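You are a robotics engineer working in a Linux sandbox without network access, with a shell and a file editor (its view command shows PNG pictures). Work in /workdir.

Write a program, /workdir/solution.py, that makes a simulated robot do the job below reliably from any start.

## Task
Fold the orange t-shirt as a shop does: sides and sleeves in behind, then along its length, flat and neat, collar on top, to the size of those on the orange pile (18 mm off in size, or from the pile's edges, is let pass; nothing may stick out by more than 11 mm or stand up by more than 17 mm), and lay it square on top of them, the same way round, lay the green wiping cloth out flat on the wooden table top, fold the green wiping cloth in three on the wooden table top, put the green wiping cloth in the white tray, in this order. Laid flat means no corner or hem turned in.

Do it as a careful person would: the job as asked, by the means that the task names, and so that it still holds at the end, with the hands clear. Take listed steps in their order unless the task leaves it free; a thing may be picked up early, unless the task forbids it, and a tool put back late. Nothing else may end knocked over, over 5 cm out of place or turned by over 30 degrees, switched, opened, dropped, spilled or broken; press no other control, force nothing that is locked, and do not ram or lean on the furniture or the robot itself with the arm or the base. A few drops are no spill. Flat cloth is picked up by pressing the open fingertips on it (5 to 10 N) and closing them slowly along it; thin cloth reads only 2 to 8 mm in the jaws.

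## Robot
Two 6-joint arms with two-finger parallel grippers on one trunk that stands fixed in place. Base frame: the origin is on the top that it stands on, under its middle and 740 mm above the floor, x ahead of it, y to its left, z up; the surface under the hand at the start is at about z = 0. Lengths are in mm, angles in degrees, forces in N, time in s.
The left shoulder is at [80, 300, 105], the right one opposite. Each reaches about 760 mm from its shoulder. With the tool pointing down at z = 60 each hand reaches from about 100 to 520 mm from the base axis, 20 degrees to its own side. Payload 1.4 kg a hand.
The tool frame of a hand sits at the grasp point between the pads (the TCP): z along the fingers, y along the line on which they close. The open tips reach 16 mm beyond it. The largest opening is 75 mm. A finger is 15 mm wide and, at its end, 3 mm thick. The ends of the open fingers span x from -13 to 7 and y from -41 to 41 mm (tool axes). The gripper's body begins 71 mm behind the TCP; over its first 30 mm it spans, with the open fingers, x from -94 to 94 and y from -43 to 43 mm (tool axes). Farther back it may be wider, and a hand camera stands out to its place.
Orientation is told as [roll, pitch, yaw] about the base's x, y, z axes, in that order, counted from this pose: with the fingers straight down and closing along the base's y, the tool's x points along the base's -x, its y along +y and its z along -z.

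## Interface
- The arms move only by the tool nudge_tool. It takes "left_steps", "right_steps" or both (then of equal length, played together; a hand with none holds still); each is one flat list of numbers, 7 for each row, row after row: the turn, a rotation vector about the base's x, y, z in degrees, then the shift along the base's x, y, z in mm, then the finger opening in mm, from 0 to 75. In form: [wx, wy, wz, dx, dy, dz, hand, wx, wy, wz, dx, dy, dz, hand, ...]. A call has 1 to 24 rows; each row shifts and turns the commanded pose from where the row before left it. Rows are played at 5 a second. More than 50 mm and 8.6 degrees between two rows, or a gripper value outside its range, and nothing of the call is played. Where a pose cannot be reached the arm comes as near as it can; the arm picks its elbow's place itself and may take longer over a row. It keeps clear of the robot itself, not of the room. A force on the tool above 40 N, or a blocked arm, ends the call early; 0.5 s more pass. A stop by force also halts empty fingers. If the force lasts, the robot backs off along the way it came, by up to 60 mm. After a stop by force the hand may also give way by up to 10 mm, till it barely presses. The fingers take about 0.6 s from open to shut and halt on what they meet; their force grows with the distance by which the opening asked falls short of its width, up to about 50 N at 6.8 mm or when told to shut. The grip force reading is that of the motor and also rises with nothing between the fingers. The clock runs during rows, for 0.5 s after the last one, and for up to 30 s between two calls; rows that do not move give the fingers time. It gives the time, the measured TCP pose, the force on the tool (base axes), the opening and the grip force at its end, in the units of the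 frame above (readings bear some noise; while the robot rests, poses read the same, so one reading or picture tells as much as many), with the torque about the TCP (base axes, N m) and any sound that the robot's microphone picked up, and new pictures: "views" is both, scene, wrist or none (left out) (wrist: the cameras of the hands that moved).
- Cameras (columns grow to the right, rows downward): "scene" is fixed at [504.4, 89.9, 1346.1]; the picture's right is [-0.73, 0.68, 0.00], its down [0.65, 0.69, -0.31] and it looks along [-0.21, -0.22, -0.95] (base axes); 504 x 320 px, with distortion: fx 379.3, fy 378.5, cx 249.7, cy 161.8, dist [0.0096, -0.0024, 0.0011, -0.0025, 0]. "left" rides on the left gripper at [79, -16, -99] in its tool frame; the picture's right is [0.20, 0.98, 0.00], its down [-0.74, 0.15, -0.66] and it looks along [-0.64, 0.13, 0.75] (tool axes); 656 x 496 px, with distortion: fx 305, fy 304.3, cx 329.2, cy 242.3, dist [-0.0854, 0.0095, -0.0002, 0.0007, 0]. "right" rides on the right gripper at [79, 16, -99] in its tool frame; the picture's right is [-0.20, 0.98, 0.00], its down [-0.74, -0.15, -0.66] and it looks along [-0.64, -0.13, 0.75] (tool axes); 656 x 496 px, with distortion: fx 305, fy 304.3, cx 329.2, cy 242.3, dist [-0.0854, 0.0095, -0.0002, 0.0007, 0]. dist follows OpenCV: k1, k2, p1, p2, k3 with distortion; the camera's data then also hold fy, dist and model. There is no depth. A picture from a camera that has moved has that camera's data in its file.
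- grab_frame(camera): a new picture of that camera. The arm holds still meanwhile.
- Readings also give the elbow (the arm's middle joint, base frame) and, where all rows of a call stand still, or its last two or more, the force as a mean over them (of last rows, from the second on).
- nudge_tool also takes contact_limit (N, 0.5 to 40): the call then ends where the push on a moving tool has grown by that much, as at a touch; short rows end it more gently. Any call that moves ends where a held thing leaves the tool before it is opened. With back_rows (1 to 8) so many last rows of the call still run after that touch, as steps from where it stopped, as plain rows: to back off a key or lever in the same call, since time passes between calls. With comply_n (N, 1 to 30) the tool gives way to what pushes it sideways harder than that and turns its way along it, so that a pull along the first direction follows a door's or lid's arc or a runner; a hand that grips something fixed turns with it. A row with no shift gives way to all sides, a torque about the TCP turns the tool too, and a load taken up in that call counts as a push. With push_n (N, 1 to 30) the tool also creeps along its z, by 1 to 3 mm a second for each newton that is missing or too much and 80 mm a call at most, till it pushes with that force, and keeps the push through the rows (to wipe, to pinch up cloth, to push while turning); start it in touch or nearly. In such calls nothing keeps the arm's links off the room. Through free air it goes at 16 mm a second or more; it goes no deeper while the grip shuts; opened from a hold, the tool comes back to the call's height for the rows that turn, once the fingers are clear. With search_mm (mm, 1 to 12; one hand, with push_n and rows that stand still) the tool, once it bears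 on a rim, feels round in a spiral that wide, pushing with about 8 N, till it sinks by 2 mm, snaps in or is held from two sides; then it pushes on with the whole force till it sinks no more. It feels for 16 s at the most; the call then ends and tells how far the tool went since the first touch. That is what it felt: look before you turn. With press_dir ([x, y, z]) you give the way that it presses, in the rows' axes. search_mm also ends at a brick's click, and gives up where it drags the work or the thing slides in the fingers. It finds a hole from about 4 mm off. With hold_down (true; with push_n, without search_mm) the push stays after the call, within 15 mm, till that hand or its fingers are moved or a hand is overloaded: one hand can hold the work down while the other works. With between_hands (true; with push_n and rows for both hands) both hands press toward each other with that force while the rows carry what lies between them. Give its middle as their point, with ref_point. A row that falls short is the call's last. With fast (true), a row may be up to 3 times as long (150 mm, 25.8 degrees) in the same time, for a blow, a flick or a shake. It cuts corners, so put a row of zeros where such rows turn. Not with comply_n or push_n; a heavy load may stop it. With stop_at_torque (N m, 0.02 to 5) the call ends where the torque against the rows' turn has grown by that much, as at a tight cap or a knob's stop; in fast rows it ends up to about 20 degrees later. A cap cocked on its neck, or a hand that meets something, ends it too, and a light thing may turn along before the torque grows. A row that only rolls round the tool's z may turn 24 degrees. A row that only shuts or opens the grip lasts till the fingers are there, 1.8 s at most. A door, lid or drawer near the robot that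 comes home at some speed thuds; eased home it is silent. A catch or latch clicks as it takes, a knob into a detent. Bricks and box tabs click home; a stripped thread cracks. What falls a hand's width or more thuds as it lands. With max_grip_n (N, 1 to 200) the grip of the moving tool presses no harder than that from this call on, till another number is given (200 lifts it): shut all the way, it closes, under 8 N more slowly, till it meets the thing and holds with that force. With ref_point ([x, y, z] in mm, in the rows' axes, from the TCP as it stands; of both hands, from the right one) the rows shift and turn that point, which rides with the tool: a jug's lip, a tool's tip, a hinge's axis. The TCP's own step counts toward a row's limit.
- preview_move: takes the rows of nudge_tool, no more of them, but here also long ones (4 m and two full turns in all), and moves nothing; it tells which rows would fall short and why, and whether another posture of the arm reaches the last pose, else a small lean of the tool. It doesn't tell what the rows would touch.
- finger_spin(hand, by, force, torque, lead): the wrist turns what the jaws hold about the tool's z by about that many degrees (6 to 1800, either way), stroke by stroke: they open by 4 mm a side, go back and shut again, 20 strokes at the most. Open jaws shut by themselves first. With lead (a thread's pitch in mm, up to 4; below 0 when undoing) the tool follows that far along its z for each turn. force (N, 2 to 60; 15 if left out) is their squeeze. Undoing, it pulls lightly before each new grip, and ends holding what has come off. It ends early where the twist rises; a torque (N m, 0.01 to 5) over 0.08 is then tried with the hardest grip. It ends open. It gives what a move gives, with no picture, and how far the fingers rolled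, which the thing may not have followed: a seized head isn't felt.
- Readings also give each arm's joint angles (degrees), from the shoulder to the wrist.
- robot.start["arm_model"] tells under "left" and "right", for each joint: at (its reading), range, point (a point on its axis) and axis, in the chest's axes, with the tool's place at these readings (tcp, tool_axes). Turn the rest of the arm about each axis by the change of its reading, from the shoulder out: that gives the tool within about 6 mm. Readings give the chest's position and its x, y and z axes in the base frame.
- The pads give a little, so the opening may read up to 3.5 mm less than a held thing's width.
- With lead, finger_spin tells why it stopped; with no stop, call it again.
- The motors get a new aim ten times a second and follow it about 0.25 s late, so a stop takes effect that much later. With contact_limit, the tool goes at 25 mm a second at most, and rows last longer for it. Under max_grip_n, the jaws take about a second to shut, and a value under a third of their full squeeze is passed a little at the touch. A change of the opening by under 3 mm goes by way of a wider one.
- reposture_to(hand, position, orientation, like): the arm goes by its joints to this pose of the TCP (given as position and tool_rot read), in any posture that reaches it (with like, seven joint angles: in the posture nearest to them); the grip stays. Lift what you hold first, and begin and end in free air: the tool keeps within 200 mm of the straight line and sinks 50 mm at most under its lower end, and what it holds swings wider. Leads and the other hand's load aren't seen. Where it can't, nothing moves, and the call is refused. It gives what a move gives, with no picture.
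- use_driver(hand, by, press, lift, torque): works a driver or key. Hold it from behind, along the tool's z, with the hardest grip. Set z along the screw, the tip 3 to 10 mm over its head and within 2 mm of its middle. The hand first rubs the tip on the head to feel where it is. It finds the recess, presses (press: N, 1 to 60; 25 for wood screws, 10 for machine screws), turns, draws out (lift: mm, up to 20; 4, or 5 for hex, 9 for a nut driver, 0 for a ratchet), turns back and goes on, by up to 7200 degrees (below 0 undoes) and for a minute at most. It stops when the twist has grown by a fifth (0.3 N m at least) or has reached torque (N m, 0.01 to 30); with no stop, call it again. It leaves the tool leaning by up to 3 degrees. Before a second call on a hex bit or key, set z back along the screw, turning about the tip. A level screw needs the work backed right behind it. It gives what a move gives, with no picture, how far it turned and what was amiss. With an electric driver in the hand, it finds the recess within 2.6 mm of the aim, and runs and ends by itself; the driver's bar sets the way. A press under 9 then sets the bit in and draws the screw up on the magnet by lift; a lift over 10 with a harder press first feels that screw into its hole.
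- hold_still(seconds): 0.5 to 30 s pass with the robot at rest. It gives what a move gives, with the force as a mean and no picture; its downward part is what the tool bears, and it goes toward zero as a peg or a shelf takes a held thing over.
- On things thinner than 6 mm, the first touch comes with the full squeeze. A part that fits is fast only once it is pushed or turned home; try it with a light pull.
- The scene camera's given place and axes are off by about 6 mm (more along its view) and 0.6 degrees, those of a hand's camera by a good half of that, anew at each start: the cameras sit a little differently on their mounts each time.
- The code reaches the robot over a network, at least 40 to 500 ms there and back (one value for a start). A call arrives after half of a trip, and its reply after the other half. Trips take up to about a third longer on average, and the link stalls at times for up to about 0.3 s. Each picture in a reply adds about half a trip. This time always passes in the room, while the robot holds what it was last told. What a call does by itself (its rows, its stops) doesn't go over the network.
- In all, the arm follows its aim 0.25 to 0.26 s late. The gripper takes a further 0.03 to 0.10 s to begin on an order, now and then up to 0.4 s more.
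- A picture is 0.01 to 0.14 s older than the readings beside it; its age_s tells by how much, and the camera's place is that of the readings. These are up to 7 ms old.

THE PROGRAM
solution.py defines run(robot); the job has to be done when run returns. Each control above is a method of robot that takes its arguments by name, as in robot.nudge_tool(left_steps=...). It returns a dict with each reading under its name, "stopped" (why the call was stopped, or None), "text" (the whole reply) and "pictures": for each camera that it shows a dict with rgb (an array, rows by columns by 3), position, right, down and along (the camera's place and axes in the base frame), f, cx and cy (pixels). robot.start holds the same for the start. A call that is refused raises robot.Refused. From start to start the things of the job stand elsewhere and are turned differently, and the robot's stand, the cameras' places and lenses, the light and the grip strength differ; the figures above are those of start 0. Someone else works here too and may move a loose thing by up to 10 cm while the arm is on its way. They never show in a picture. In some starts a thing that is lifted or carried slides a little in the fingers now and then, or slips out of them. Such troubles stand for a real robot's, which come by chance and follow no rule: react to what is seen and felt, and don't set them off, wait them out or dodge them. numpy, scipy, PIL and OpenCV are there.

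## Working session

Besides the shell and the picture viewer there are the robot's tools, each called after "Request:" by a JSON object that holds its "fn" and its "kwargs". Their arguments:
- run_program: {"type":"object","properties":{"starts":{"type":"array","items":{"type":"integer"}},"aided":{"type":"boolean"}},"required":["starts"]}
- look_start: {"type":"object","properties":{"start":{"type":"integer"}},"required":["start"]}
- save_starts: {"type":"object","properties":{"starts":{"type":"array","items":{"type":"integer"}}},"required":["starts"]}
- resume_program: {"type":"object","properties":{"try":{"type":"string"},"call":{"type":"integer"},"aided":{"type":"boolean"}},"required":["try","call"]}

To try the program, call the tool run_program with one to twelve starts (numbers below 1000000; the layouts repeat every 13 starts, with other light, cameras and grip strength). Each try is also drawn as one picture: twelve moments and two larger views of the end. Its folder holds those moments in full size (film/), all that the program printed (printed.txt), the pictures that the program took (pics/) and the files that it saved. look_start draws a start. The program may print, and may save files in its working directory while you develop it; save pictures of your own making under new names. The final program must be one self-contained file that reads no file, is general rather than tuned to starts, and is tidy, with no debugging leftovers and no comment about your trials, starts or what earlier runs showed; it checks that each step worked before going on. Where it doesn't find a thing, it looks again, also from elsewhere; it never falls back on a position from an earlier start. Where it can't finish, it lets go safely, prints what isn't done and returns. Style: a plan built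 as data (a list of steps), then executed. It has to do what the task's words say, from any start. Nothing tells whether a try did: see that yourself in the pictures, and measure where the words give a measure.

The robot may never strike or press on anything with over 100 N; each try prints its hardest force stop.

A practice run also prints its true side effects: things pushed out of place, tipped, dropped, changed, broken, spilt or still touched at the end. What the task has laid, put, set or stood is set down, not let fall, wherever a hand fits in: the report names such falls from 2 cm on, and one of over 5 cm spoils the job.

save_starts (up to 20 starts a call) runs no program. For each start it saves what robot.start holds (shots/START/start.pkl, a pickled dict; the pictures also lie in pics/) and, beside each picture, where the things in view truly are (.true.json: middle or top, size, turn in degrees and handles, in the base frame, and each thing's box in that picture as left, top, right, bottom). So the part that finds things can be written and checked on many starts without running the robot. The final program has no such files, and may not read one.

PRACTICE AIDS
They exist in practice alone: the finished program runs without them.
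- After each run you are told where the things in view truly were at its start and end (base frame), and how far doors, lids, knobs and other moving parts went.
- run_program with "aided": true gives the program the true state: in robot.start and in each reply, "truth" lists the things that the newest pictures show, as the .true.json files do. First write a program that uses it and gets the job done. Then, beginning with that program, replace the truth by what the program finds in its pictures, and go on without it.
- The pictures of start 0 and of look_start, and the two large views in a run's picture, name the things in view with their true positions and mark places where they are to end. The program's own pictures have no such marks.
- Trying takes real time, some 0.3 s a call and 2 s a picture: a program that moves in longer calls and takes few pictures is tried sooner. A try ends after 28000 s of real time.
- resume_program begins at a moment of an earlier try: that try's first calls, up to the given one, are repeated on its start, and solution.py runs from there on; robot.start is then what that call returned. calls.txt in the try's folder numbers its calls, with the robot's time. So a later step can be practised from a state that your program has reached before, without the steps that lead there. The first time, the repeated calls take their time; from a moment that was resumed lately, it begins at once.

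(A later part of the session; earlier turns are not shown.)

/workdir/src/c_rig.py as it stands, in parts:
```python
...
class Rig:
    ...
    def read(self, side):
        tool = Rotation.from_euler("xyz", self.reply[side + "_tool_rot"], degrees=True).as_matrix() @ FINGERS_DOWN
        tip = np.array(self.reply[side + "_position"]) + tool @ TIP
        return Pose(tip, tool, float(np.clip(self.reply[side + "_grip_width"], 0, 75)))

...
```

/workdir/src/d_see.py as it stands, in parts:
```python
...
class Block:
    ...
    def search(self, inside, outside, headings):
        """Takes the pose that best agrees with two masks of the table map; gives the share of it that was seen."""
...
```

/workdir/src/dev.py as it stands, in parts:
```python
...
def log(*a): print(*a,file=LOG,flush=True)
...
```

```bash
mkdir -p /tmp/an; cat > /tmp/an/ps2.py <<'E'
import re,sys,glob,collections,numpy as np
rows=[]
for run in sys.argv[1:]:
  for f in sorted(glob.glob(f'/workdir/runs/{run}_start*/log.txt')):
    st=int(f.split('start')[1].split('/')[0]); L=open(f).read().splitlines(); pend={}; nth=collections.Counter()
    for i,l in enumerate(L):
        if l.startswith('edge') and 'KIND' in l:
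            p=l.split(); side=p[1]
            m=re.search(r'bite ([\d.]+) head (-?\d+) tilt \((\d+), (\d+)\) normal (-?\d+) fit ([\d.]+).*KIND (F\d) (\d+) (\d)',l)
            pend[side]=dict(run=run,st=st,side=side,cls=p[2],bite=float(m[1]),head=int(m[2]),lean=int(m[3]),normal=int(m[5]),fam=m[7],force=int(m[8]),L=int(m[9]),none=' None ' in l,line=i)
        m=re.match(r'\s*(\d+) (press|shut|held)\s',l)
        if m:
            for part in l.split('|')[1:]:
                s={'l':'left','r':'right'}[part[0]]
                if s in pend:
                    w=float(re.search(r' w([\d.]+)',part)[1]); tip=[float(x) for x in re.search(r'\[(.*?)\]',part)[1].split()]
                    F=[float(x) for x in re.search(r'F\[(.*?)\]',part)[1].split()]
                    pend[s][m[2]]=(w,tip,F,int(m[1]))
                    if m[2]=='held': rows.append(pend.pop(s))
def tab(key,sel=lambda r:True):
    d=collections.defaultdict(list)
    for r in rows:
        if sel(r): d[key(r)].append(r['held'][0])
    for k in sorted(d): v=np.array(d[k]); print('  ',k,len(v),'hit %.2f'%(v>=1.4).mean(),'>0.6 %.2f'%(v>.6).mean(),'med %.1f'%np.median(v[v>.6]) if (v>.6).any() else '')
if __name__=='__main__':
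  print(len(rows))
  for name,key in dict(fam=lambda r:r['fam'],force=lambda r:r['force'],famforce=lambda r:(r['fam'],r['force']),side=lambda r:r['side'],lean=lambda r:(r['side'],r['lean']//15*15),L=lambda r:r['L'],famL=lambda r:(r['fam'],min(r['L'],2)),famlean=lambda r:(r['fam'],r['lean']>15),cls=lambda r:(r['cls'],r['fam']),st=lambda r:r['st']).items():
    print(name); tab(key)
E
cd /workdir; python /tmp/an/ps2.py 021; for s in 0 1 2 3 4 5 6 7 8 9 10 11; do echo "== $s"; grep -h "^thirds\|^lay \|SETBACK\|^LEFT\|TIMEUP" runs/021_start$s/log.txt | cut -c1-110 | awk '/^lay/{printf "%s ", $1 $2 ($4=="True"?"f":""); next}{print}' ; done 2>/dev/null | head -150
```

```text
276
fam
   F0 49 hit 0.67 >0.6 0.76 med 1.9
   F1 87 hit 0.51 >0.6 0.55 med 2.1
   F2 62 hit 0.61 >0.6 0.68 med 2.2
   F3 78 hit 0.90 >0.6 0.94 med 2.2
force
   7 145 hit 0.66 >0.6 0.73 med 2.1
   10 131 hit 0.69 >0.6 0.72 med 2.1
famforce
   ('F0', 7) 18 hit 0.67 >0.6 0.78 med 1.9
   ('F0', 10) 31 hit 0.68 >0.6 0.74 med 1.9
   ('F1', 7) 44 hit 0.48 >0.6 0.55 med 2.0
   ('F1', 10) 43 hit 0.53 >0.6 0.56 med 2.1
   ('F2', 7) 39 hit 0.59 >0.6 0.69 med 1.9
   ('F2', 10) 23 hit 0.65 >0.6 0.65 med 2.4
   ('F3', 7) 44 hit 0.89 >0.6 0.93 med 2.2
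   ('F3', 10) 34 hit 0.91 >0.6 0.94 med 2.2
side
   left 110 hit 0.66 >0.6 0.75 med 2.1
   right 166 hit 0.67 >0.6 0.70 med 2.1
lean
   ('left', 0) 4 hit 1.00 >0.6 1.00 med 2.0
   ('left', 15) 38 hit 0.82 >0.6 0.87 med 2.2
   ('left', 30) 66 hit 0.58 >0.6 0.68 med 2.0
   ('left', 45) 2 hit 0.00 >0.6 0.50 med 1.3
   ('right', 0) 137 hit 0.69 >0.6 0.72 med 2.1
   ('right', 15) 20 hit 0.55 >0.6 0.60 med 1.9
   ('right', 30) 9 hit 0.67 >0.6 0.67 med 1.9
L
   1 158 hit 0.61 >0.6 0.67 med 2.1
   2 88 hit 0.74 >0.6 0.81 med 2.0
   3 30 hit 0.77 >0.6 0.77 med 2.2
famL
   ('F0', 1) 26 hit 0.62 >0.6 0.69 med 1.8
   ('F0', 2) 23 hit 0.74 >0.6 0.83 med 1.9
   ('F1', 1) 43 hit 0.30 >0.6 0.37 med 2.1
   ('F1', 2) 44 hit 0.70 >0.6 0.73 med 2.0
   ('F2', 1) 41 hit 0.59 >0.6 0.63 med 2.2
   ('F2', 2) 21 hit 0.67 >0.6 0.76 med 1.9
   ('F3', 1) 48 hit 0.92 >0.6 0.96 med 2.2
   ('F3', 2) 30 hit 0.87 >0.6 0.90 med 2.2
famlean
   ('F0', False) 29 hit 0.72 >0.6 0.76 med 1.9
   ('F0', True) 20 hit 0.60 >0.6 0.75 med 1.8
   ('F1', False) 42 hit 0.57 >0.6 0.57 med 2.1
   ('F1', True) 45 hit 0.44 >0.6 0.53 med 1.9
   ('F2', False) 30 hit 0.53 >0.6 0.60 med 2.3
   ('F2', True) 32 hit 0.69 >0.6 0.75 med 1.9
   ('F3', False) 46 hit 0.93 >0.6 0.96 med 2.2
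   ('F3', True) 32 hit 0.84 >0.6 0.91 med 2.1
cls
   ('SideGrip', 'F0') 1 hit 1.00 >0.6 1.00 med 1.7
   ('SideGrip', 'F1') 3 hit 0.33 >0.6 0.33 med 2.0
   ('SideGrip', 'F2') 3 hit 0.33 >0.6 0.33 med 2.0
   ('SideGrip', 'F3') 4 hit 0.75 >0.6 1.00 med 2.0
   ('TipGrip', 'F0') 48 hit 0.67 >0.6 0.75 med 1.9
   ('TipGrip', 'F1') 84 hit 0.51 >0.6 0.56 med 2.1
   ('TipGrip', 'F2') 59 hit 0.63 >0.6 0.69 med 2.2
   ('TipGrip', 'F3') 74 hit 0.91 >0.6 0.93 med 2.2
st
   0 5 hit 0.60 >0.6 0.80 med 3.3
   1 36 hit 0.58 >0.6 0.61 med 2.1
   2 7 hit 0.57 >0.6 0.57 med 2.4
   3 35 hit 0.74 >0.6 0.77 med 2.1
   4 8 hit 0.50 >0.6 0.50 med 1.9
   5 12 hit 0.50 >0.6 0.50 med 1.8
   6 41 hit 0.56 >0.6 0.73 med 1.8
   7 26 hit 0.77 >0.6 0.81 med 2.3
   8 28 hit 0.75 >0.6 0.75 med 2.1
   9 35 hit 0.63 >0.6 0.71 med 1.9
   10 4 hit 1.00 >0.6 1.00 med 2.4
   11 39 hit 0.79 >0.6 0.82 med 2.3
== 0
LEFT [] wall 1301
thirds 3 -402 -359 40 205 152 0.828 [24.2 13.5 26.  50.9]
lay1 TIMEUP
== 1
thirds 3 -474 -356 32 204 161 0.821 [24.5 35.5 27.  50.4]
lay1 SETBACK the green cloth shows no corner next to the one in the hand
thirds 3 53 140 -70 436 153 0.648 [61.4 25.1 39.  75. ]
lay1f thirds 3 -142 -47 11 255 376 0.992 [6.3 3.5 7.2 7.1]
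lay-1 thirds 3 -211 -5 2 370 250 0.964 [27.8 21.4  7.4  5.9]
lay1f thirds 3 -93 94 1 382 251 0.995 [5.8 6.7 6.6 8.4]
SETBACK right hand out of reach, approached as far as the arm can: row 1 (row 1: the arm would meet the other 
thirds 3 -94 93 2 375 252 0.992 [ 5.6 12.8  3.9  8.7]
SETBACK right hand out of reach, approached as far as the arm can: row 1 (row 1: the arm would meet the other 
thirds 3 -88 102 -1 373 249 0.982 [ 8.9 15.   4.6 10.5]
lay1 lay1f thirds 3 -76 -195 62 351 119 0.873 [ 1.  74.1 86.1  0.2]
SETBACK right hand out of reach, approached as far as the arm can: row 7 (row 7: joint 4 at its end (1 is at t
thirds 3 -77 -194 61 350 121 0.866 [ 0.9 75.1 87.4  0.7]
lay1 SETBACK the green cloth shows no corner next to the one in the hand
thirds 3 -130 -2 4 256 284 0.79 [74.6 75.7 19.5 25.1]
lay1 SETBACK the green cloth shows no corner next to the one in the hand
thirds 3 -117 -31 5 251 224 0.986 [47.5 37.2 34.4 60. ]
TIMEUP
== 2
LEFT [] wall 1271
thirds 3 -456 -272 -17 198 140 0.859 [38.3 43.6 18.1  0.9]
lay1 SETBACK stopped in row 14 (left hand): the force on the tool passed its limit at 40 N (the readings are from a
thirds 3 -101 19 -13 264 279 0.726 [72.3 75.1  4.4 69.2]
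TIMEUP
== 3
thirds 3 -489 -324 24 200 103 0.845 [29.2  0.3 41.  30. ]
lay1 lay1 thirds 3 -86 -148 33 302 199 0.859 [ 49.7  91.6 108.4  30.5]
lay1f thirds 3 -77 -56 9 195 311 0.893 [53.6 53.3  1.6  8.6]
lay1 lay1f thirds 3 -51 17 -15 315 216 0.923 [26.5  7.6 30.2 35.2]
SETBACK the fingers shut on nothing
thirds 3 -47 21 -15 309 213 0.952 [15.8  3.4 26.1 35.1]
lay1f thirds 3 -100 48 7 348 244 0.991 [ 5.1 10.3  4.6 13. ]
lay1f thirds 3 -92 20 9 347 244 1.001 [5.1 9.7 3.8 4.4]
lay1f thirds 3 -79 43 6 356 244 0.949 [ 8.   6.8  0.  40.9]
lay-1 thirds 3 -175 1 11 373 246 0.986 [11.2 10.3  9.1 23.7]
lay1f thirds 3 -102 23 11 380 245 0.981 [ 5.2 22.  17.5  9.6]
lay1f thirds 3 -107 -2 12 380 245 0.992 [ 8.9  5.7 12.2 11.8]
lay1f thirds 3 -85 15 9 350 245 0.997 [7.7 9.1 1.8 4.9]
lay1f TIMEUP
== 4
LEFT ['lay the shirt on the pile'] wall 1278
thirds 3 -398 -360 40 182 144 0.87 [16.6 30.3  3.  46.5]
lay1 SETBACK the fingers shut on nothing
thirds 3 -97 -7 -2 261 216 0.951 [57.  58.3 30.4 75. ]
lay1 TIMEUP
== 5
LEFT [] wall 1201
thirds 3 -438 -356 40 188 120 0.94 [11.1 13.6 18.8 28.5]
lay1 SETBACK the green cloth shows no corner next to the one in the hand
thirds 3 -22 134 -54 393 179 0.696 [ 57.9  36.3   0.5 106.7]
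lay1f thirds 3 -145 -28 8 261 373 0.955 [14.6  6.1  6.  13.7]
lay-1 TIMEUP
== 6
thirds 3 -380 -257 -31 197 144 0.924 [28.6 38.5  6.6  3.5]
lay1 lay1f thirds 3 -112 -79 18 233 367 0.936 [ 8.6 15.3 14.   7.6]
lay1 thirds 3 -96 -61 13 223 368 0.948 [10.6  9.   8.8 12.9]
lay1f thirds 3 -130 -49 13 253 374 0.981 [ 5.4 10.3 10.8  6.8]
lay-1 thirds 3 -201 25 6 384 247 0.986 [14.4  6.7  4.4 12.6]
lay-1 thirds 3 -190 17 17 377 245 0.987 [11.5 18.7  4.4 11.9]
lay1 thirds 3 -122 10 10 380 248 0.982 [ 9.1  6.8 16.3 15.8]
lay-1 thirds 3 -192 10 16 378 248 0.997 [8.7 7.5 4.9 9.6]
thirds 1 -192 10 16 378 248 0.997 [8.7 7.5 4.9 9.6]
thirds 3 -192 10 16 378 248 0.997 [8.7 7.5 4.9 9.6]
thirds 1 -213 7 18 150 249 0.935 [11.1  7.1  7.2 14.2]
thirds 1 -213 7 18 150 249 0.935 [11.1  7.1  7.2 14.2]
SETBACK stopped in row 2 (left hand): the arm was blocked; the commanded pose is now the measured one
thirds 1 -214 8 18 152 249 0.927 [11.2  7.6  6.5 14.5]
thirds 1 -214 8 18 152 249 0.927 [11.2  7.6  6.5 14.5]
thirds 3 -214 8 18 152 249 0.927 [11.2  7.6  6.5 14.5]
thirds 3 -214 8 18 152 249 0.927 [11.2  7.6  6.5 14.5]
SETBACK the fingers shut on nothing
thirds 3 -81 146 -92 423 163 0.609 [77.5 33.4 31.  84.2]
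lay1f SETBACK stopped in row 5 (left hand): the held thing left the tool; the commanded pose is now the measured one
thirds 3 -98 106 -94 411 164 0.635 [70.5 31.  52.  65.2]
TIMEUP
== 7
thirds 3 -424 -381 35 192 145 0.813 [23.6  5.8 36.9 44.3]
lay1 lay1f thirds 3 -82 26 -29 317 322 0.587 [104.4  36.   51.4 143.5]
lay1f thirds 3 -128 -47 10 255 333 0.958 [16.6 12.8 19.   6.1]
lay1 SETBACK the green cloth shows no corner next to the one in the hand
thirds 3 -76 -80 11 190 314 0.9 [46.9 50.1  2.1  5.8]
lay1 lay1 thirds 3 39 -245 90 368 111 0.851 [11.   8.2 42.1 30.7]
lay1 lay1 thirds 3 55 82 -77 390 227 0.545 [100.7  42.9  71.   97.1]
TIMEUP
== 8
thirds 3 -482 -366 37 191 150 0.775 [32.4 30.8 25.4 54.9]
lay1 lay1 SETBACK right hand out of reach, approached as far as the arm can: row 15 (row 15: the arm would meet the othe
thirds 3 -227 93 -69 285 112 0.763 [55.2 23.7 14.  17.4]
lay1 lay1 thirds 3 -61 -160 53 299 204 0.874 [ 33.6  59.9 122.3  -6.9]
lay1f thirds 3 -117 61 6 346 247 1.001 [4.7 7.3 2.4 9.2]
lay-1 thirds 3 -185 6 8 379 246 0.997 [ 5.3  6.4  5.1 13.3]
lay-1 SETBACK stopped in row 8 (right hand): the held thing left the tool; the commanded pose is now the measured on
thirds 3 -113 126 -19 313 214 0.875 [48.8 44.9  3.3 45.5]
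lay1 lay1f SETBACK stopped in row 14 (right hand): the held thing left the tool; the commanded pose is now the measured o
thirds 3 -323 142 -8 153 154 0.661 [53.8  6.1 25.6 45.3]
TIMEUP
== 9
thirds 3 -475 -254 -30 163 157 0.902 [34.5 37.8  7.5 -0.7]
lay1 SETBACK the green cloth shows no corner next to the one in the hand
thirds 3 -26 137 -46 371 192 0.589 [ 69.6  46.4 -19.2 141.8]
lay1 SETBACK stopped in row 3 (left hand): the held thing left the tool; the commanded pose is now the measured one
thirds 3 -17 51 -120 372 256 0.39 [ 45.  146.2 160.6  10.5]
lay1 lay1 thirds 3 -90 -52 4 267 263 0.681 [83.4 35.6 32.1 97. ]
SETBACK the cloth is not where it was seen
thirds 3 -90 -52 4 268 264 0.676 [83.7 35.2 31.7 99.1]
lay1f thirds 3 -108 1 12 353 244 0.979 [ 8.1 13.1  6.3  4.5]
SETBACK the fingers shut on nothing
thirds 3 -111 -1 13 347 245 0.982 [11.6 18.9  2.2  4.8]
lay-1 thirds 3 -178 20 12 381 244 0.987 [ 9.5 16.3  3.1  8.9]
lay1f thirds 3 -94 63 5 351 249 0.988 [ 4.8 10.3  2.7 19. ]
lay1f thirds 3 -138 17 12 382 247 0.997 [5.6 7.7 3.2 7.2]
thirds 1 -138 17 12 382 247 0.997 [5.6 7.7 3.2 7.2]
thirds 3 -138 17 12 382 247 0.997 [5.6 7.7 3.2 7.2]
thirds 1 -169 -2 16 152 252 0.78 [26.6 35.2 24.  10.4]
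thirds 3 -169 -2 16 152 252 0.78 [26.6 35.2 24.  10.4]
thirds 3 -169 -2 16 152 252 0.78 [26.6 35.2 24.  10.4]
TIMEUP
== 10
LEFT [] wall 1324
thirds 3 -390 -218 -42 200 134 0.935 [10.3 51.5  0.3 15.3]
lay1 lay1f SETBACK stopped in row 17 (right hand): the held thing left the tool; the commanded pose is now the measured o
thirds 3 -283 -46 88 230 112 0.786 [13.6 64.1 23.3 40.6]
TIMEUP
== 11
thirds 3 -391 -363 27 207 148 0.883 [17.6 34.6 26.1 46.1]
lay1 lay1f thirds 3 -81 35 5 339 244 0.96 [ 6.8 11.6 25.6  4.9]
lay-1 thirds 3 -198 -1 11 382 249 0.989 [15.3  7.2 10.1  7.6]
lay1f thirds 3 -115 -35 16 354 250 0.994 [9.8 6.6 2.3 4.7]
lay1f thirds 3 -104 -52 21 336 251 0.998 [2.1 5.1 3.2 3.4]
lay-1 thirds 3 -195 -9 13 369 251 0.99 [ 4.6  4.6 13.2  2.8]
lay-1 thirds 3 -198 -6 11 371 249 0.994 [ 5.5  5.4 12.8  3.9]
lay-1 thirds 3 -195 -5 16 372 250 0.992 [ 6.8  8.7 12.7  3.5]
lay-1 thirds 3 -203 -8 12 370 249 0.991 [ 7.3  5.6 13.1  3.3]
lay-1 thirds 3 -213 7 17 369 250 0.981 [ 6.3 10.2 12.8  4.3]
lay-1 thirds 3 -203 -6 13 370 250 0.991 [ 7.   6.2 12.2  3.6]
lay-1 thirds 3 -204 -1 14 369 250 0.993 [ 7.3  6.9 12.   4.3]
lay-1 thirds 3 -203 0 12 370 250 0.995 [ 5.5  5.  10.4  3.5]
thirds 1 -203 0 12 370 250 0.995 [ 5.5  5.  10.4  3.5]
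thirds 3 -203 0 12 370 250 0.995 [ 5.5  5.  10.4  3.5]
thirds 1 -236 -3 16 166 250 0.92 [10.8 11.3 31.  10.4]
thirds 3 -236 -3 16 166 250 0.92 [10.8 11.3 31.  10.4]
thirds 3 -236 -3 16 166 250 0.92 [10.8 11.3 31.  10.4]
LEFT ['lay the green cloth out flat', 'fold the green cloth in three', 'put the green cloth in the tray'] wall
thirds 3 -236 -3 16 166 250 0.92 [10.8 11.3 31.  10.4]
lay1f thirds 3 45 4 9 215 250 0.971 [9.3 6.  7.5 6.4]
```

```bash
cd /workdir; cat tools/phase.py | head -40; python tools/phase.py 021 green 230 8 150,760,-560,0 11 6
```

```text
import sys,glob,re,os
from PIL import Image, ImageDraw
# phase.py RUN shirt|green W COLS box starts...
run,ph,w,cols=sys.argv[1],sys.argv[2],int(sys.argv[3]),int(sys.argv[4]); x0,x1,y0,y1=map(float,sys.argv[5].split(','))
box=[int(v/1.5) for v in (450-y1,760-x1,450-y0,760-x0)]; h=int(w*(box[3]-box[1])/(box[2]-box[0])); cells=[]
skip=int(os.environ.get('SKIP',0)); mx=int(os.environ.get('MAX',99))
for s in sys.argv[6:]:
    d=f'/workdir/runs/{run}_start{s}'; t=open(d+'/log.txt').read()
    m=re.search(r'STEP lay the green cloth out flat call (\d+)',t); g=int(m.group(1)) if m else 9999
    m=re.search(r'STEP '+os.environ.get('FROM','')+r'.*? call (\d+)',t); f0=int(m.group(1)) if m else 0
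    fs=[f for f in sorted(glob.glob(d+'/top_*.png')) if (int(f.split('top_')[1][:3])>=g)==(ph=='green') and int(f.split('top_')[1][:3])>=f0][skip:skip+mx]
    cells+=fs+[None]*(-len(fs)%cols)
W=Image.new('RGB',(w*cols,h*(len(cells)//cols)))
for k,f in enumerate(cells):
    if f:
        im=Image.open(f).crop(box).resize((w,h),Image.LANCZOS)
        ImageDraw.Draw(im).text((3,3),f.split('/')[-2][9:]+' '+f.split('/')[-1][4:-4],fill=(0,0,255)); W.paste(im,(w*(k%cols),h*(k//cols)))
W.save('/workdir/v/a.png'); print(W.size)
(1840, 1500)
```

View /workdir/v/a.png

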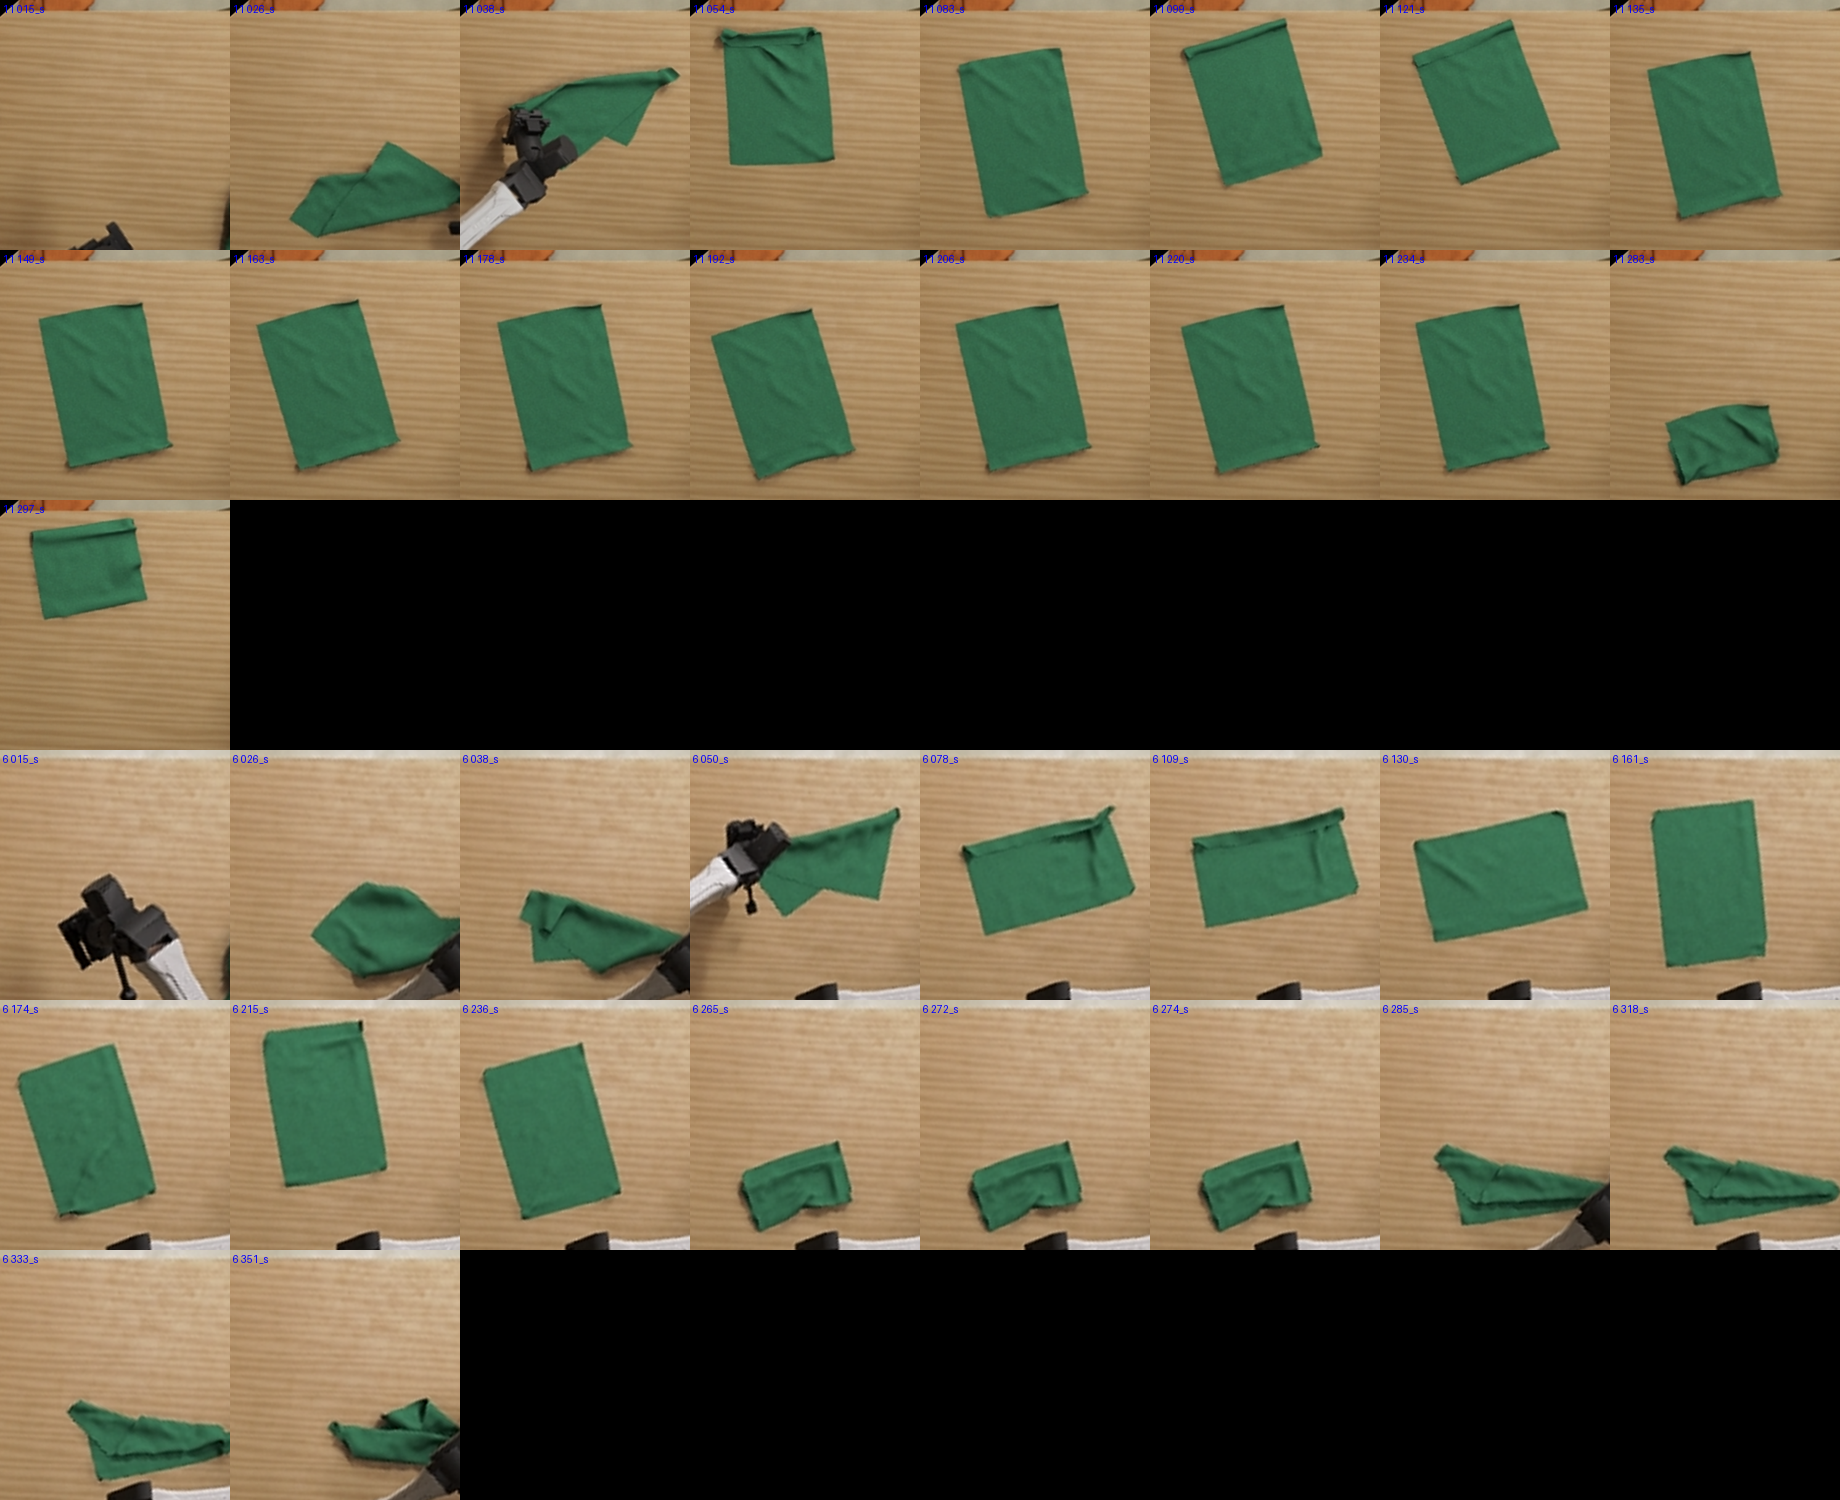

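```bash
cd /workdir; for s in 11 6 3 9 8; do echo == $s; grep -h "^TRUTH\|^thirds\|^lay " runs/021_start$s/log.txt | python -c "
import sys,ast,re
last=None;lay=''
for l in sys.stdin:
    if l.startswith('lay'): lay+=l.split()[1]+('f' if l.split()[3]=='True' else '')+' '
    elif l.startswith('TRUTH'):
        p=l.split(' ',3); d=ast.literal_eval(p[3]); last=(p[1],d)
    elif last and lay or (last and l.startswith('thirds 1')):
        d=last[1]
        if d.get('lies_open',0)>0.8 or l.startswith('thirds 1'): print(last[0],lay,'open',d.get('lies_open'),'top',d['top_z'],'cz',[round(c[2]) for c in d['own_corners']],'xy',[(round(c[0]),round(c[1])) for c in d['own_corners']],'|',l[7:].strip())
        lay='';last=None
"; done
```

```text
== 11
54 1 1f  open 0.84 top 26.0 cz [26, 2, 2, 1] xy [(662, -68), (668, -282), (378, -343), (365, -89)] | 3 -81 35 5 339 244 0.96 [ 6.8 11.6 25.6  4.9]
83 -1  open 0.98 top 17.0 cz [1, 11, 1, 8] xy [(608, -86), (649, -329), (295, -399), (236, -160)] | 3 -198 -1 11 382 249 0.989 [15.3  7.2 10.1  7.6]
99 1f  open 0.92 top 19.0 cz [9, 1, 6, 15] xy [(314, -174), (386, -411), (702, -323), (624, -86)] | 3 -115 -35 16 354 250 0.994 [9.8 6.6 2.3 4.7]
121 1f  open 0.9 top 15.0 cz [7, 7, 1, 1] xy [(602, -82), (694, -315), (418, -423), (328, -184)] | 3 -104 -52 21 336 251 0.998 [2.1 5.1 3.2 3.4]
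135 -1  open 0.95 top 19.0 cz [1, 16, 1, 1] xy [(596, -82), (641, -329), (290, -407), (232, -167)] | 3 -195 -9 13 369 251 0.99 [ 4.6  4.6 13.2  2.8]
149 -1  open 0.96 top 18.0 cz [1, 15, 1, 4] xy [(598, -86), (638, -334), (287, -409), (233, -162)] | 3 -198 -6 11 371 249 0.994 [ 5.5  5.4 12.8  3.9]
163 -1  open 0.97 top 19.0 cz [1, 14, 1, 4] xy [(583, -56), (646, -300), (303, -403), (230, -161)] | 3 -195 -5 16 372 250 0.992 [ 6.8  8.7 12.7  3.5]
178 -1  open 0.95 top 18.0 cz [1, 15, 1, 1] xy [(589, -82), (635, -331), (287, -410), (231, -163)] | 3 -203 -8 12 370 249 0.991 [ 7.3  5.6 13.1  3.3]
192 -1  open 0.95 top 17.0 cz [1, 14, 1, 1] xy [(556, -42), (624, -284), (278, -392), (205, -157)] | 3 -213 7 17 369 250 0.981 [ 6.3 10.2 12.8  4.3]
206 -1  open 0.95 top 19.0 cz [1, 14, 1, 3] xy [(586, -77), (636, -325), (283, -405), (226, -161)] | 3 -203 -6 13 370 250 0.991 [ 7.   6.2 12.2  3.6]
220 -1  open 0.95 top 18.0 cz [1, 13, 1, 2] xy [(578, -66), (634, -314), (286, -401), (223, -161)] | 3 -204 -1 14 369 250 0.993 [ 7.3  6.9 12.   4.3]
234 -1  open 0.96 top 18.0 cz [1, 13, 1, 1] xy [(588, -77), (634, -327), (280, -401), (224, -164)] | 3 -203 0 12 370 250 0.995 [ 5.5  5.  10.4  3.5]
283  open 0.41 top 31.0 cz [1, 12, 2, 1] xy [(344, -127), (390, -375), (284, -399), (225, -175)] | 1 -236 -3 16 166 250 0.92 [10.8 11.3 31.  10.4]
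== 6
78 1 1f  open 0.85 top 36.0 cz [36, 11, 3, 24] xy [(596, -472), (413, -525), (303, -167), (501, -125)] | 3 -112 -79 18 233 367 0.936 [ 8.6 15.3 14.   7.6]
109 1  open 0.82 top 26.0 cz [3, 11, 3, 20] xy [(587, -480), (417, -509), (323, -145), (521, -117)] | 3 -96 -61 13 223 368 0.948 [10.6  9.   8.8 12.9]
130 1f  open 0.99 top 12.0 cz [1, 4, 1, 1] xy [(369, -515), (609, -446), (533, -91), (287, -141)] | 3 -130 -49 13 253 374 0.981 [ 5.4 10.3 10.8  6.8]
161 -1  open 0.99 top 12.0 cz [1, 4, 1, 1] xy [(635, -356), (597, -109), (226, -146), (252, -386)] | 3 -201 25 6 384 247 0.986 [14.4  6.7  4.4 12.6]
174 -1  open 0.98 top 16.0 cz [1, 3, 3, 1] xy [(651, -285), (564, -50), (226, -154), (286, -386)] | 3 -190 17 17 377 245 0.987 [11.5 18.7  4.4 11.9]
215 1  open 0.99 top 16.0 cz [16, 1, 2, 1] xy [(706, -324), (665, -90), (299, -144), (343, -389)] | 3 -122 10 10 380 248 0.982 [ 9.1  6.8 16.3 15.8]
236 -1  open 1.0 top 13.0 cz [9, 1, 2, 1] xy [(652, -302), (577, -62), (220, -159), (285, -399)] | 3 -192 10 16 378 248 0.997 [8.7 7.5 4.9 9.6]
265  open 0.4 top 21.0 cz [10, 1, 1, 1] xy [(412, -366), (322, -134), (213, -164), (293, -403)] | 1 -213 7 18 150 249 0.935 [11.1  7.1  7.2 14.2]
274  open 0.4 top 21.0 cz [10, 1, 1, 1] xy [(412, -366), (322, -134), (213, -164), (293, -403)] | 1 -214 8 18 152 249 0.927 [11.2  7.6  6.5 14.5]
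== 3
188 1f  open 0.91 top 20.0 cz [9, 18, 16, 11] xy [(655, -305), (617, -75), (309, -108), (335, -347)] | 3 -100 48 7 348 244 0.991 [ 5.1 10.3  4.6 13. ]
204 1f  open 0.92 top 17.0 cz [1, 15, 3, 3] xy [(353, -373), (317, -132), (635, -69), (673, -314)] | 3 -92 20 9 347 244 1.001 [5.1 9.7 3.8 4.4]
229 1f  open 0.89 top 28.0 cz [14, 28, 1, 1] xy [(701, -315), (615, -96), (327, -97), (359, -350)] | 3 -79 43 6 356 244 0.949 [ 8.   6.8  0.  40.9]
244 -1  open 0.98 top 15.0 cz [14, 1, 3, 1] xy [(646, -339), (580, -117), (229, -164), (283, -405)] | 3 -175 1 11 373 246 0.986 [11.2 10.3  9.1 23.7]
261 1f  open 0.99 top 19.0 cz [1, 19, 11, -5] xy [(348, -374), (325, -139), (677, -51), (716, -293)] | 3 -102 23 11 380 245 0.981 [ 5.2 22.  17.5  9.6]
284 1f  open 1.0 top 13.0 cz [-13, 1, 5, 1] xy [(723, -310), (667, -72), (294, -148), (353, -395)] | 3 -107 -2 12 380 245 0.992 [ 8.9  5.7 12.2 11.8]
300 1f  open 0.93 top 16.0 cz [1, 4, 3, 4] xy [(363, -378), (323, -131), (654, -71), (692, -322)] | 3 -85 15 9 350 245 0.997 [7.7 9.1 1.8 4.9]
== 9
166 1f  open 0.9 top 21.0 cz [1, 1, 3, 21] xy [(357, -385), (315, -148), (629, -87), (677, -320)] | 3 -108 1 12 353 244 0.979 [ 8.1 13.1  6.3  4.5]
235 -1  open 0.98 top 16.0 cz [1, 3, 16, 1] xy [(294, -386), (243, -144), (606, -68), (662, -306)] | 3 -178 20 12 381 244 0.987 [ 9.5 16.3  3.1  8.9]
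251 1f  open 0.91 top 21.0 cz [13, 3, 1, 5] xy [(674, -300), (624, -64), (324, -82), (343, -331)] | 3 -94 63 5 351 249 0.988 [ 4.8 10.3  2.7 19. ]
276 1f  open 1.0 top 14.0 cz [1, 1, 14, 1] xy [(326, -382), (273, -135), (646, -58), (702, -300)] | 3 -138 17 12 382 247 0.997 [5.6 7.7 3.2 7.2]
296  open 0.34 top 35.0 cz [1, 1, 17, 1] xy [(331, -398), (283, -149), (372, -117), (440, -356)] | 1 -169 -2 16 152 252 0.78 [26.6 35.2 24.  10.4]
== 8
177 1f  open 0.92 top 27.0 cz [18, 27, 1, 5] xy [(659, -299), (634, -65), (313, -87), (340, -336)] | 3 -117 61 6 346 247 1.001 [4.7 7.3 2.4 9.2]
194 -1  open 1.0 top 15.0 cz [1, 1, 1, 7] xy [(670, -344), (630, -103), (251, -156), (290, -405)] | 3 -185 6 8 379 246 0.997 [ 5.3  6.4  5.1 13.3]
```

```bash
cd /workdir; cat tools/wr.py; ls runs/021_start6 runs/021_start11 runs/021_start9| grep w_ | tr '\n' ' '; grep -n "STEP fold the green" -A45 runs/021_start6/log.txt | grep -v "reg\|TRUTH" | cut -c1-250
```

```text
import sys,glob,os
from PIL import Image, ImageDraw
# wr.py RUN W COLS tags(comma) starts... ; wrist pictures turned upright, upper part only
run,w,cols,tags=sys.argv[1],int(sys.argv[2]),int(sys.argv[3]),sys.argv[4].split(','); H=int(os.environ.get('H',330)); h=int(w*H/656); cells=[]
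for s in sys.argv[5:]:
    fs=[f for f in sorted(glob.glob(f'/workdir/runs/{run}_start{s}/w_*.png')) if f[:-4].split('_')[-1] in tags][int(os.environ.get('SKIP',0)):][:int(os.environ.get('MAX',cols))]
    cells+=fs+[None]*(-len(fs)%cols)
W=Image.new('RGB',(w*cols,h*(len(cells)//cols)))
for k,f in enumerate(cells):
    if f:
        im=Image.open(f).crop((0,0,656,H)).rotate(180).resize((w,h),Image.LANCZOS).point(lambda v:int(255*(v/255)**0.75))
        ImageDraw.Draw(im).text((3,3),f.split('/')[-2][9:]+' '+f.split('/')[-1][2:-4],fill=(0,0,255)); W.paste(im,(w*(k%cols),h*(k//cols)))
W.save('/workdir/v/a.png'); print(W.size)
w_240_press.png w_241_press.png w_243_shut.png w_244_shut.png w_252_press.png w_253_press.png w_255_shut.png w_256_shut.png w_263_press.png w_265_shut.png w_272_press.png w_274_shut.png w_277_flaid.png w_278_flaid.png w_280_ffreed.png w_281_ffreed.png w_242_press.png w_243_press.png w_245_shut.png w_246_shut.png w_253_press.png w_255_shut.png w_259_flaid.png w_260_flaid.png w_262_ffreed.png w_263_ffreed.png w_282_press.png w_283_press.png w_285_shut.png w_286_shut.png w_290_flaid.png w_291_flaid.png w_293_ffreed.png w_294_ffreed.png 270:STEP fold the green cloth in three call 236 t 379.6
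271-237 above    t=382.6 |l [456.8 -92.1  50.6] err[-6.   5.   0.3] rot[ 0.7  1.  -0.3] F[-1.8  1.4 -0.2] w45.3 |r [ 533.1 -315.9   49.4] err[ 3.5 -2.   0.7] rot[-0.6 -0.4 -0.1] F[-0.3  1.3 -1.1] w44.8 
273-edge left SideGrip [464.6 -84.7] [464.5 -84.4] bite 35 head -8 tilt (36, 0) normal 82 fit 0.93 [14.8  2.  -0.8  3.2 -1.1 -1.4] KIND F3 7 1
275-edge right SideGrip [ 533. -326.] [ 533. -326.] bite 35 head 16 tilt (6, 0) normal -74 fit 0.98 [10.5 13.9 -3.8 -0.7  2.6  0.7] KIND F3 7 1
276-241 press    t=385.9 |l [443.  -94.8   4. ] err[ 12.9 -11.6  28.7] rot[-3.3 -3.7  0.3] F[-0.3  0.3  5.3] w45.3 |r [ 518.4 -327.     1.7] err[ 5.  -1.6 12.6] rot[-0.6 -1.5  0.1] F[ 3.1 -0.9  7.3] w44.8 
277-244 shut     t=389.6 |l [ 439.1 -112.7    2.1] err[19.6 -3.6 35.5] rot[-2.8 -4.8  1.6] F[-0.4  3.3  5.2] w1.1 |r [ 512.4 -306.8    1. ] err[ 8.6 -9.5 16.6] rot[-1.2 -2.6 -0.4] F[ 1.  -2.5  7.5] w1.8 
278-247 held     t=391.8 |l [ 443.5 -115.8    8.2] err[-1.3  5.2 -7.3] rot[0.8 0.7 0.3] F[-1.   2.2 -0.4] w1.0 |r [ 512.2 -307.9   11.1] err[-0.8 -1.7 -2.3] rot[-0.3  0.5  0. ] F[-1.9 -0.7 -1. ] w1.8 
279-MISS ['left']
280-248 free     t=394.1 |l [ 445.5 -107.9   59. ] err[ -1.3  -0.8 -11.4] rot[0.6 0.6 0.4] F[-0.3 -0.9 -1.7] w22.3 
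281-249 above    t=395.6 |l [451.3 -97.1  59.7] err[ 1.9 -0.3 10. ] rot[-1.5 -0.5  0.4] F[-1.1  3.  -0.7] w31.2 
283-edge left SideGrip [464.5 -84.4] None bite 25 head -8 tilt (36, 0) normal 82 fit 0.92 [18.7  8.2 -0.7  3.5 -1.4 -0.6] KIND F2 10 1
284-252 press    t=398.6 |l [439.1 -96.9   3.7] err[ 21.5 -17.4  40. ] rot[-5.  -5.7  0.5] F[ 0.9 -0.9  8.5] w31.1 
285-254 shut     t=401.4 |l [ 437.8 -106.1    1.1] err[ 32.3 -26.   53.4] rot[-6.7 -8.6  0.9] F[ 0.5  0.9 10.6] w2.2 
286-256 held     t=403.2 |l [ 441.4 -111.6    9.8] err[-0.9  5.8 -5.5] rot[0.9 0.2 0.2] F[0.3 0.9 0.1] w2.0 
287-257 carry    t=407.4 |l [ 212.3 -172.5   16.9] err[ 0.4  4.8 -3.3] rot[ 0.7  0.4 -0.2] F[ 1.2 -2.5  0.1] w2.0 |r [ 284.8 -374.5   21.6] err[ 4.7 -1.3  4.7] rot[-1.  -0.4  0.3] F[ 0.  -0.2  0.7] w1.8 
288-258 settled  t=408.3 |l [ 210.6 -175.    18.2] err[-0.8  7.1 -2. ] rot[ 0.5  0.3 -0.3] F[-0.2  1.7 -0.1] w2.0 |r [ 278.5 -373.3   17.9] err[ 3.  -1.4  1. ] rot[-0.6  0.3  0.2] F[0.8 0.4 0.1] w1.8 
289-261 free     t=411.6 |l [ 203.4 -150.1   67.7] err[ 0.5  2.2 -7.5] rot[ 1.   0.4 -0.2] F[-0.6  1.2 -1.8] w22.0 |r [ 283.7 -397.6   67.2] err[-0.2  4.1 -4.7] rot[ 0.8  0.6 -0.1] F[-0.4 -0.1 -1. ] w22.6 
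291-thirds 1 -213 7 18 150 249 0.935 [11.1  7.1  7.2 14.2]
292-thirds 1 -213 7 18 150 249 0.935 [11.1  7.1  7.2 14.2]
293-STEP put the green cloth in the tray call 265 t 414.6
294-267 survey   t=419.8 |l [308.6 390.7  93.1] err[0. 0. 0.] rot[0. 0. 0.] F[-0.4 -1.1 -1.3] w60.0 |r [304.6 150.5  86. ] err[0. 0. 0.] rot[0. 0. 0.] F[-0.9 -1.3 -0.7] w60.4 stopped in row 2 (left hand): the arm was blocked; the commanded pose is no
295-SETBACK stopped in row 2 (left hand): the arm was blocked; the commanded pose is now the measured one
297-beyond the tray 512 1.12
299-thirds 1 -214 8 18 152 249 0.927 [11.2  7.6  6.5 14.5]
300-thirds 1 -214 8 18 152 249 0.927 [11.2  7.6  6.5 14.5]
301-thirds 3 -214 8 18 152 249 0.927 [11.2  7.6  6.5 14.5]
302-thirds 3 -214 8 18 152 249 0.927 [11.2  7.6  6.5 14.5]
303-STEP lay the green cloth out flat call 274 t 428.4
304-green [ 309.8 -257.7] 0.37 [([336.0, -132.0], 126, 0.01), ([202.0, -172.0], 110, 0.86), ([272.0, -384.0], 116, 0.38), ([408.0, -354.0], 106, 0.98)]
305-275 above    t=432.1 |r [ 385.1 -365.2   52.3] err[-5.4 -3.3  3.9] rot[-0.2  0.2 -0.9] F[-2.2  0.6  0.2] w39.0 
306-edge right TipGrip [ 409.4 -355. ] [ 410.9 -355.3] bite 43.0 head 61 tilt (0, 0) normal -29 fit 0.93 [ 6.  13.7 -7.5 -0.6  0.2  1.3] KIND F3 7 3
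307-278 press    t=435.1 |r [ 389.8 -359.7    3.2] err[ 1.3 -3.   7.8] rot[-0.5 -0.8 -0. ] F[-1.3  0.6  4.4] w52.7 
308-279 shut     t=438.1 |r [ 367.7 -348.9    1.6] err[11.3 -8.7 10.3] rot[-1.8 -2.5  0.6] F[ 3.2 -1.2  7.7] w1.6 
309-280 held     t=439.0 |r [ 362.4 -350.1    4.5] err[-4.9 -1.9 -7.1] rot[-0.1  1.3  0.2] F[-0.7  1.2 -1.1] w1.6 
310-281 carry    t=440.1 |r [ 363.  -347.5  111.8] err[-4.3  0.8 -8.2] rot[0.7 1.2 0.2] F[-0.9  0.  -1.4] w1.6 
311-284 carry    t=447.6 |r [ 281.3 -556.4   19.4] err[-3.7  3.6  3.4] rot[-0.1  0.2  0.9] F[-2.1  1.3  0. ] w1.6 
313-tail [ 378. -138.] 415
314-286 above    t=450.6 |l [ 357.7 -152.1   48.8] err[-5.7  3.6 -0.7] rot[ 0.5  0.8 -0.4] F[-2.8  3.8 -2. ] w28.7 
315-edge left TipGrip [ 381.3 -138.8] [ 384.5 -142.4] bite 29.0 head -14 tilt (36, 0) normal 76 fit 0.94 [ 7.9 -5.9 -5.1  2.4  6.6  0.5] KIND F1 7 2
```

```bash
cd /workdir; python tools/wr.py 021 460 4 flaid,ffreed 6 9 11
```

```text
(1840, 693)
```

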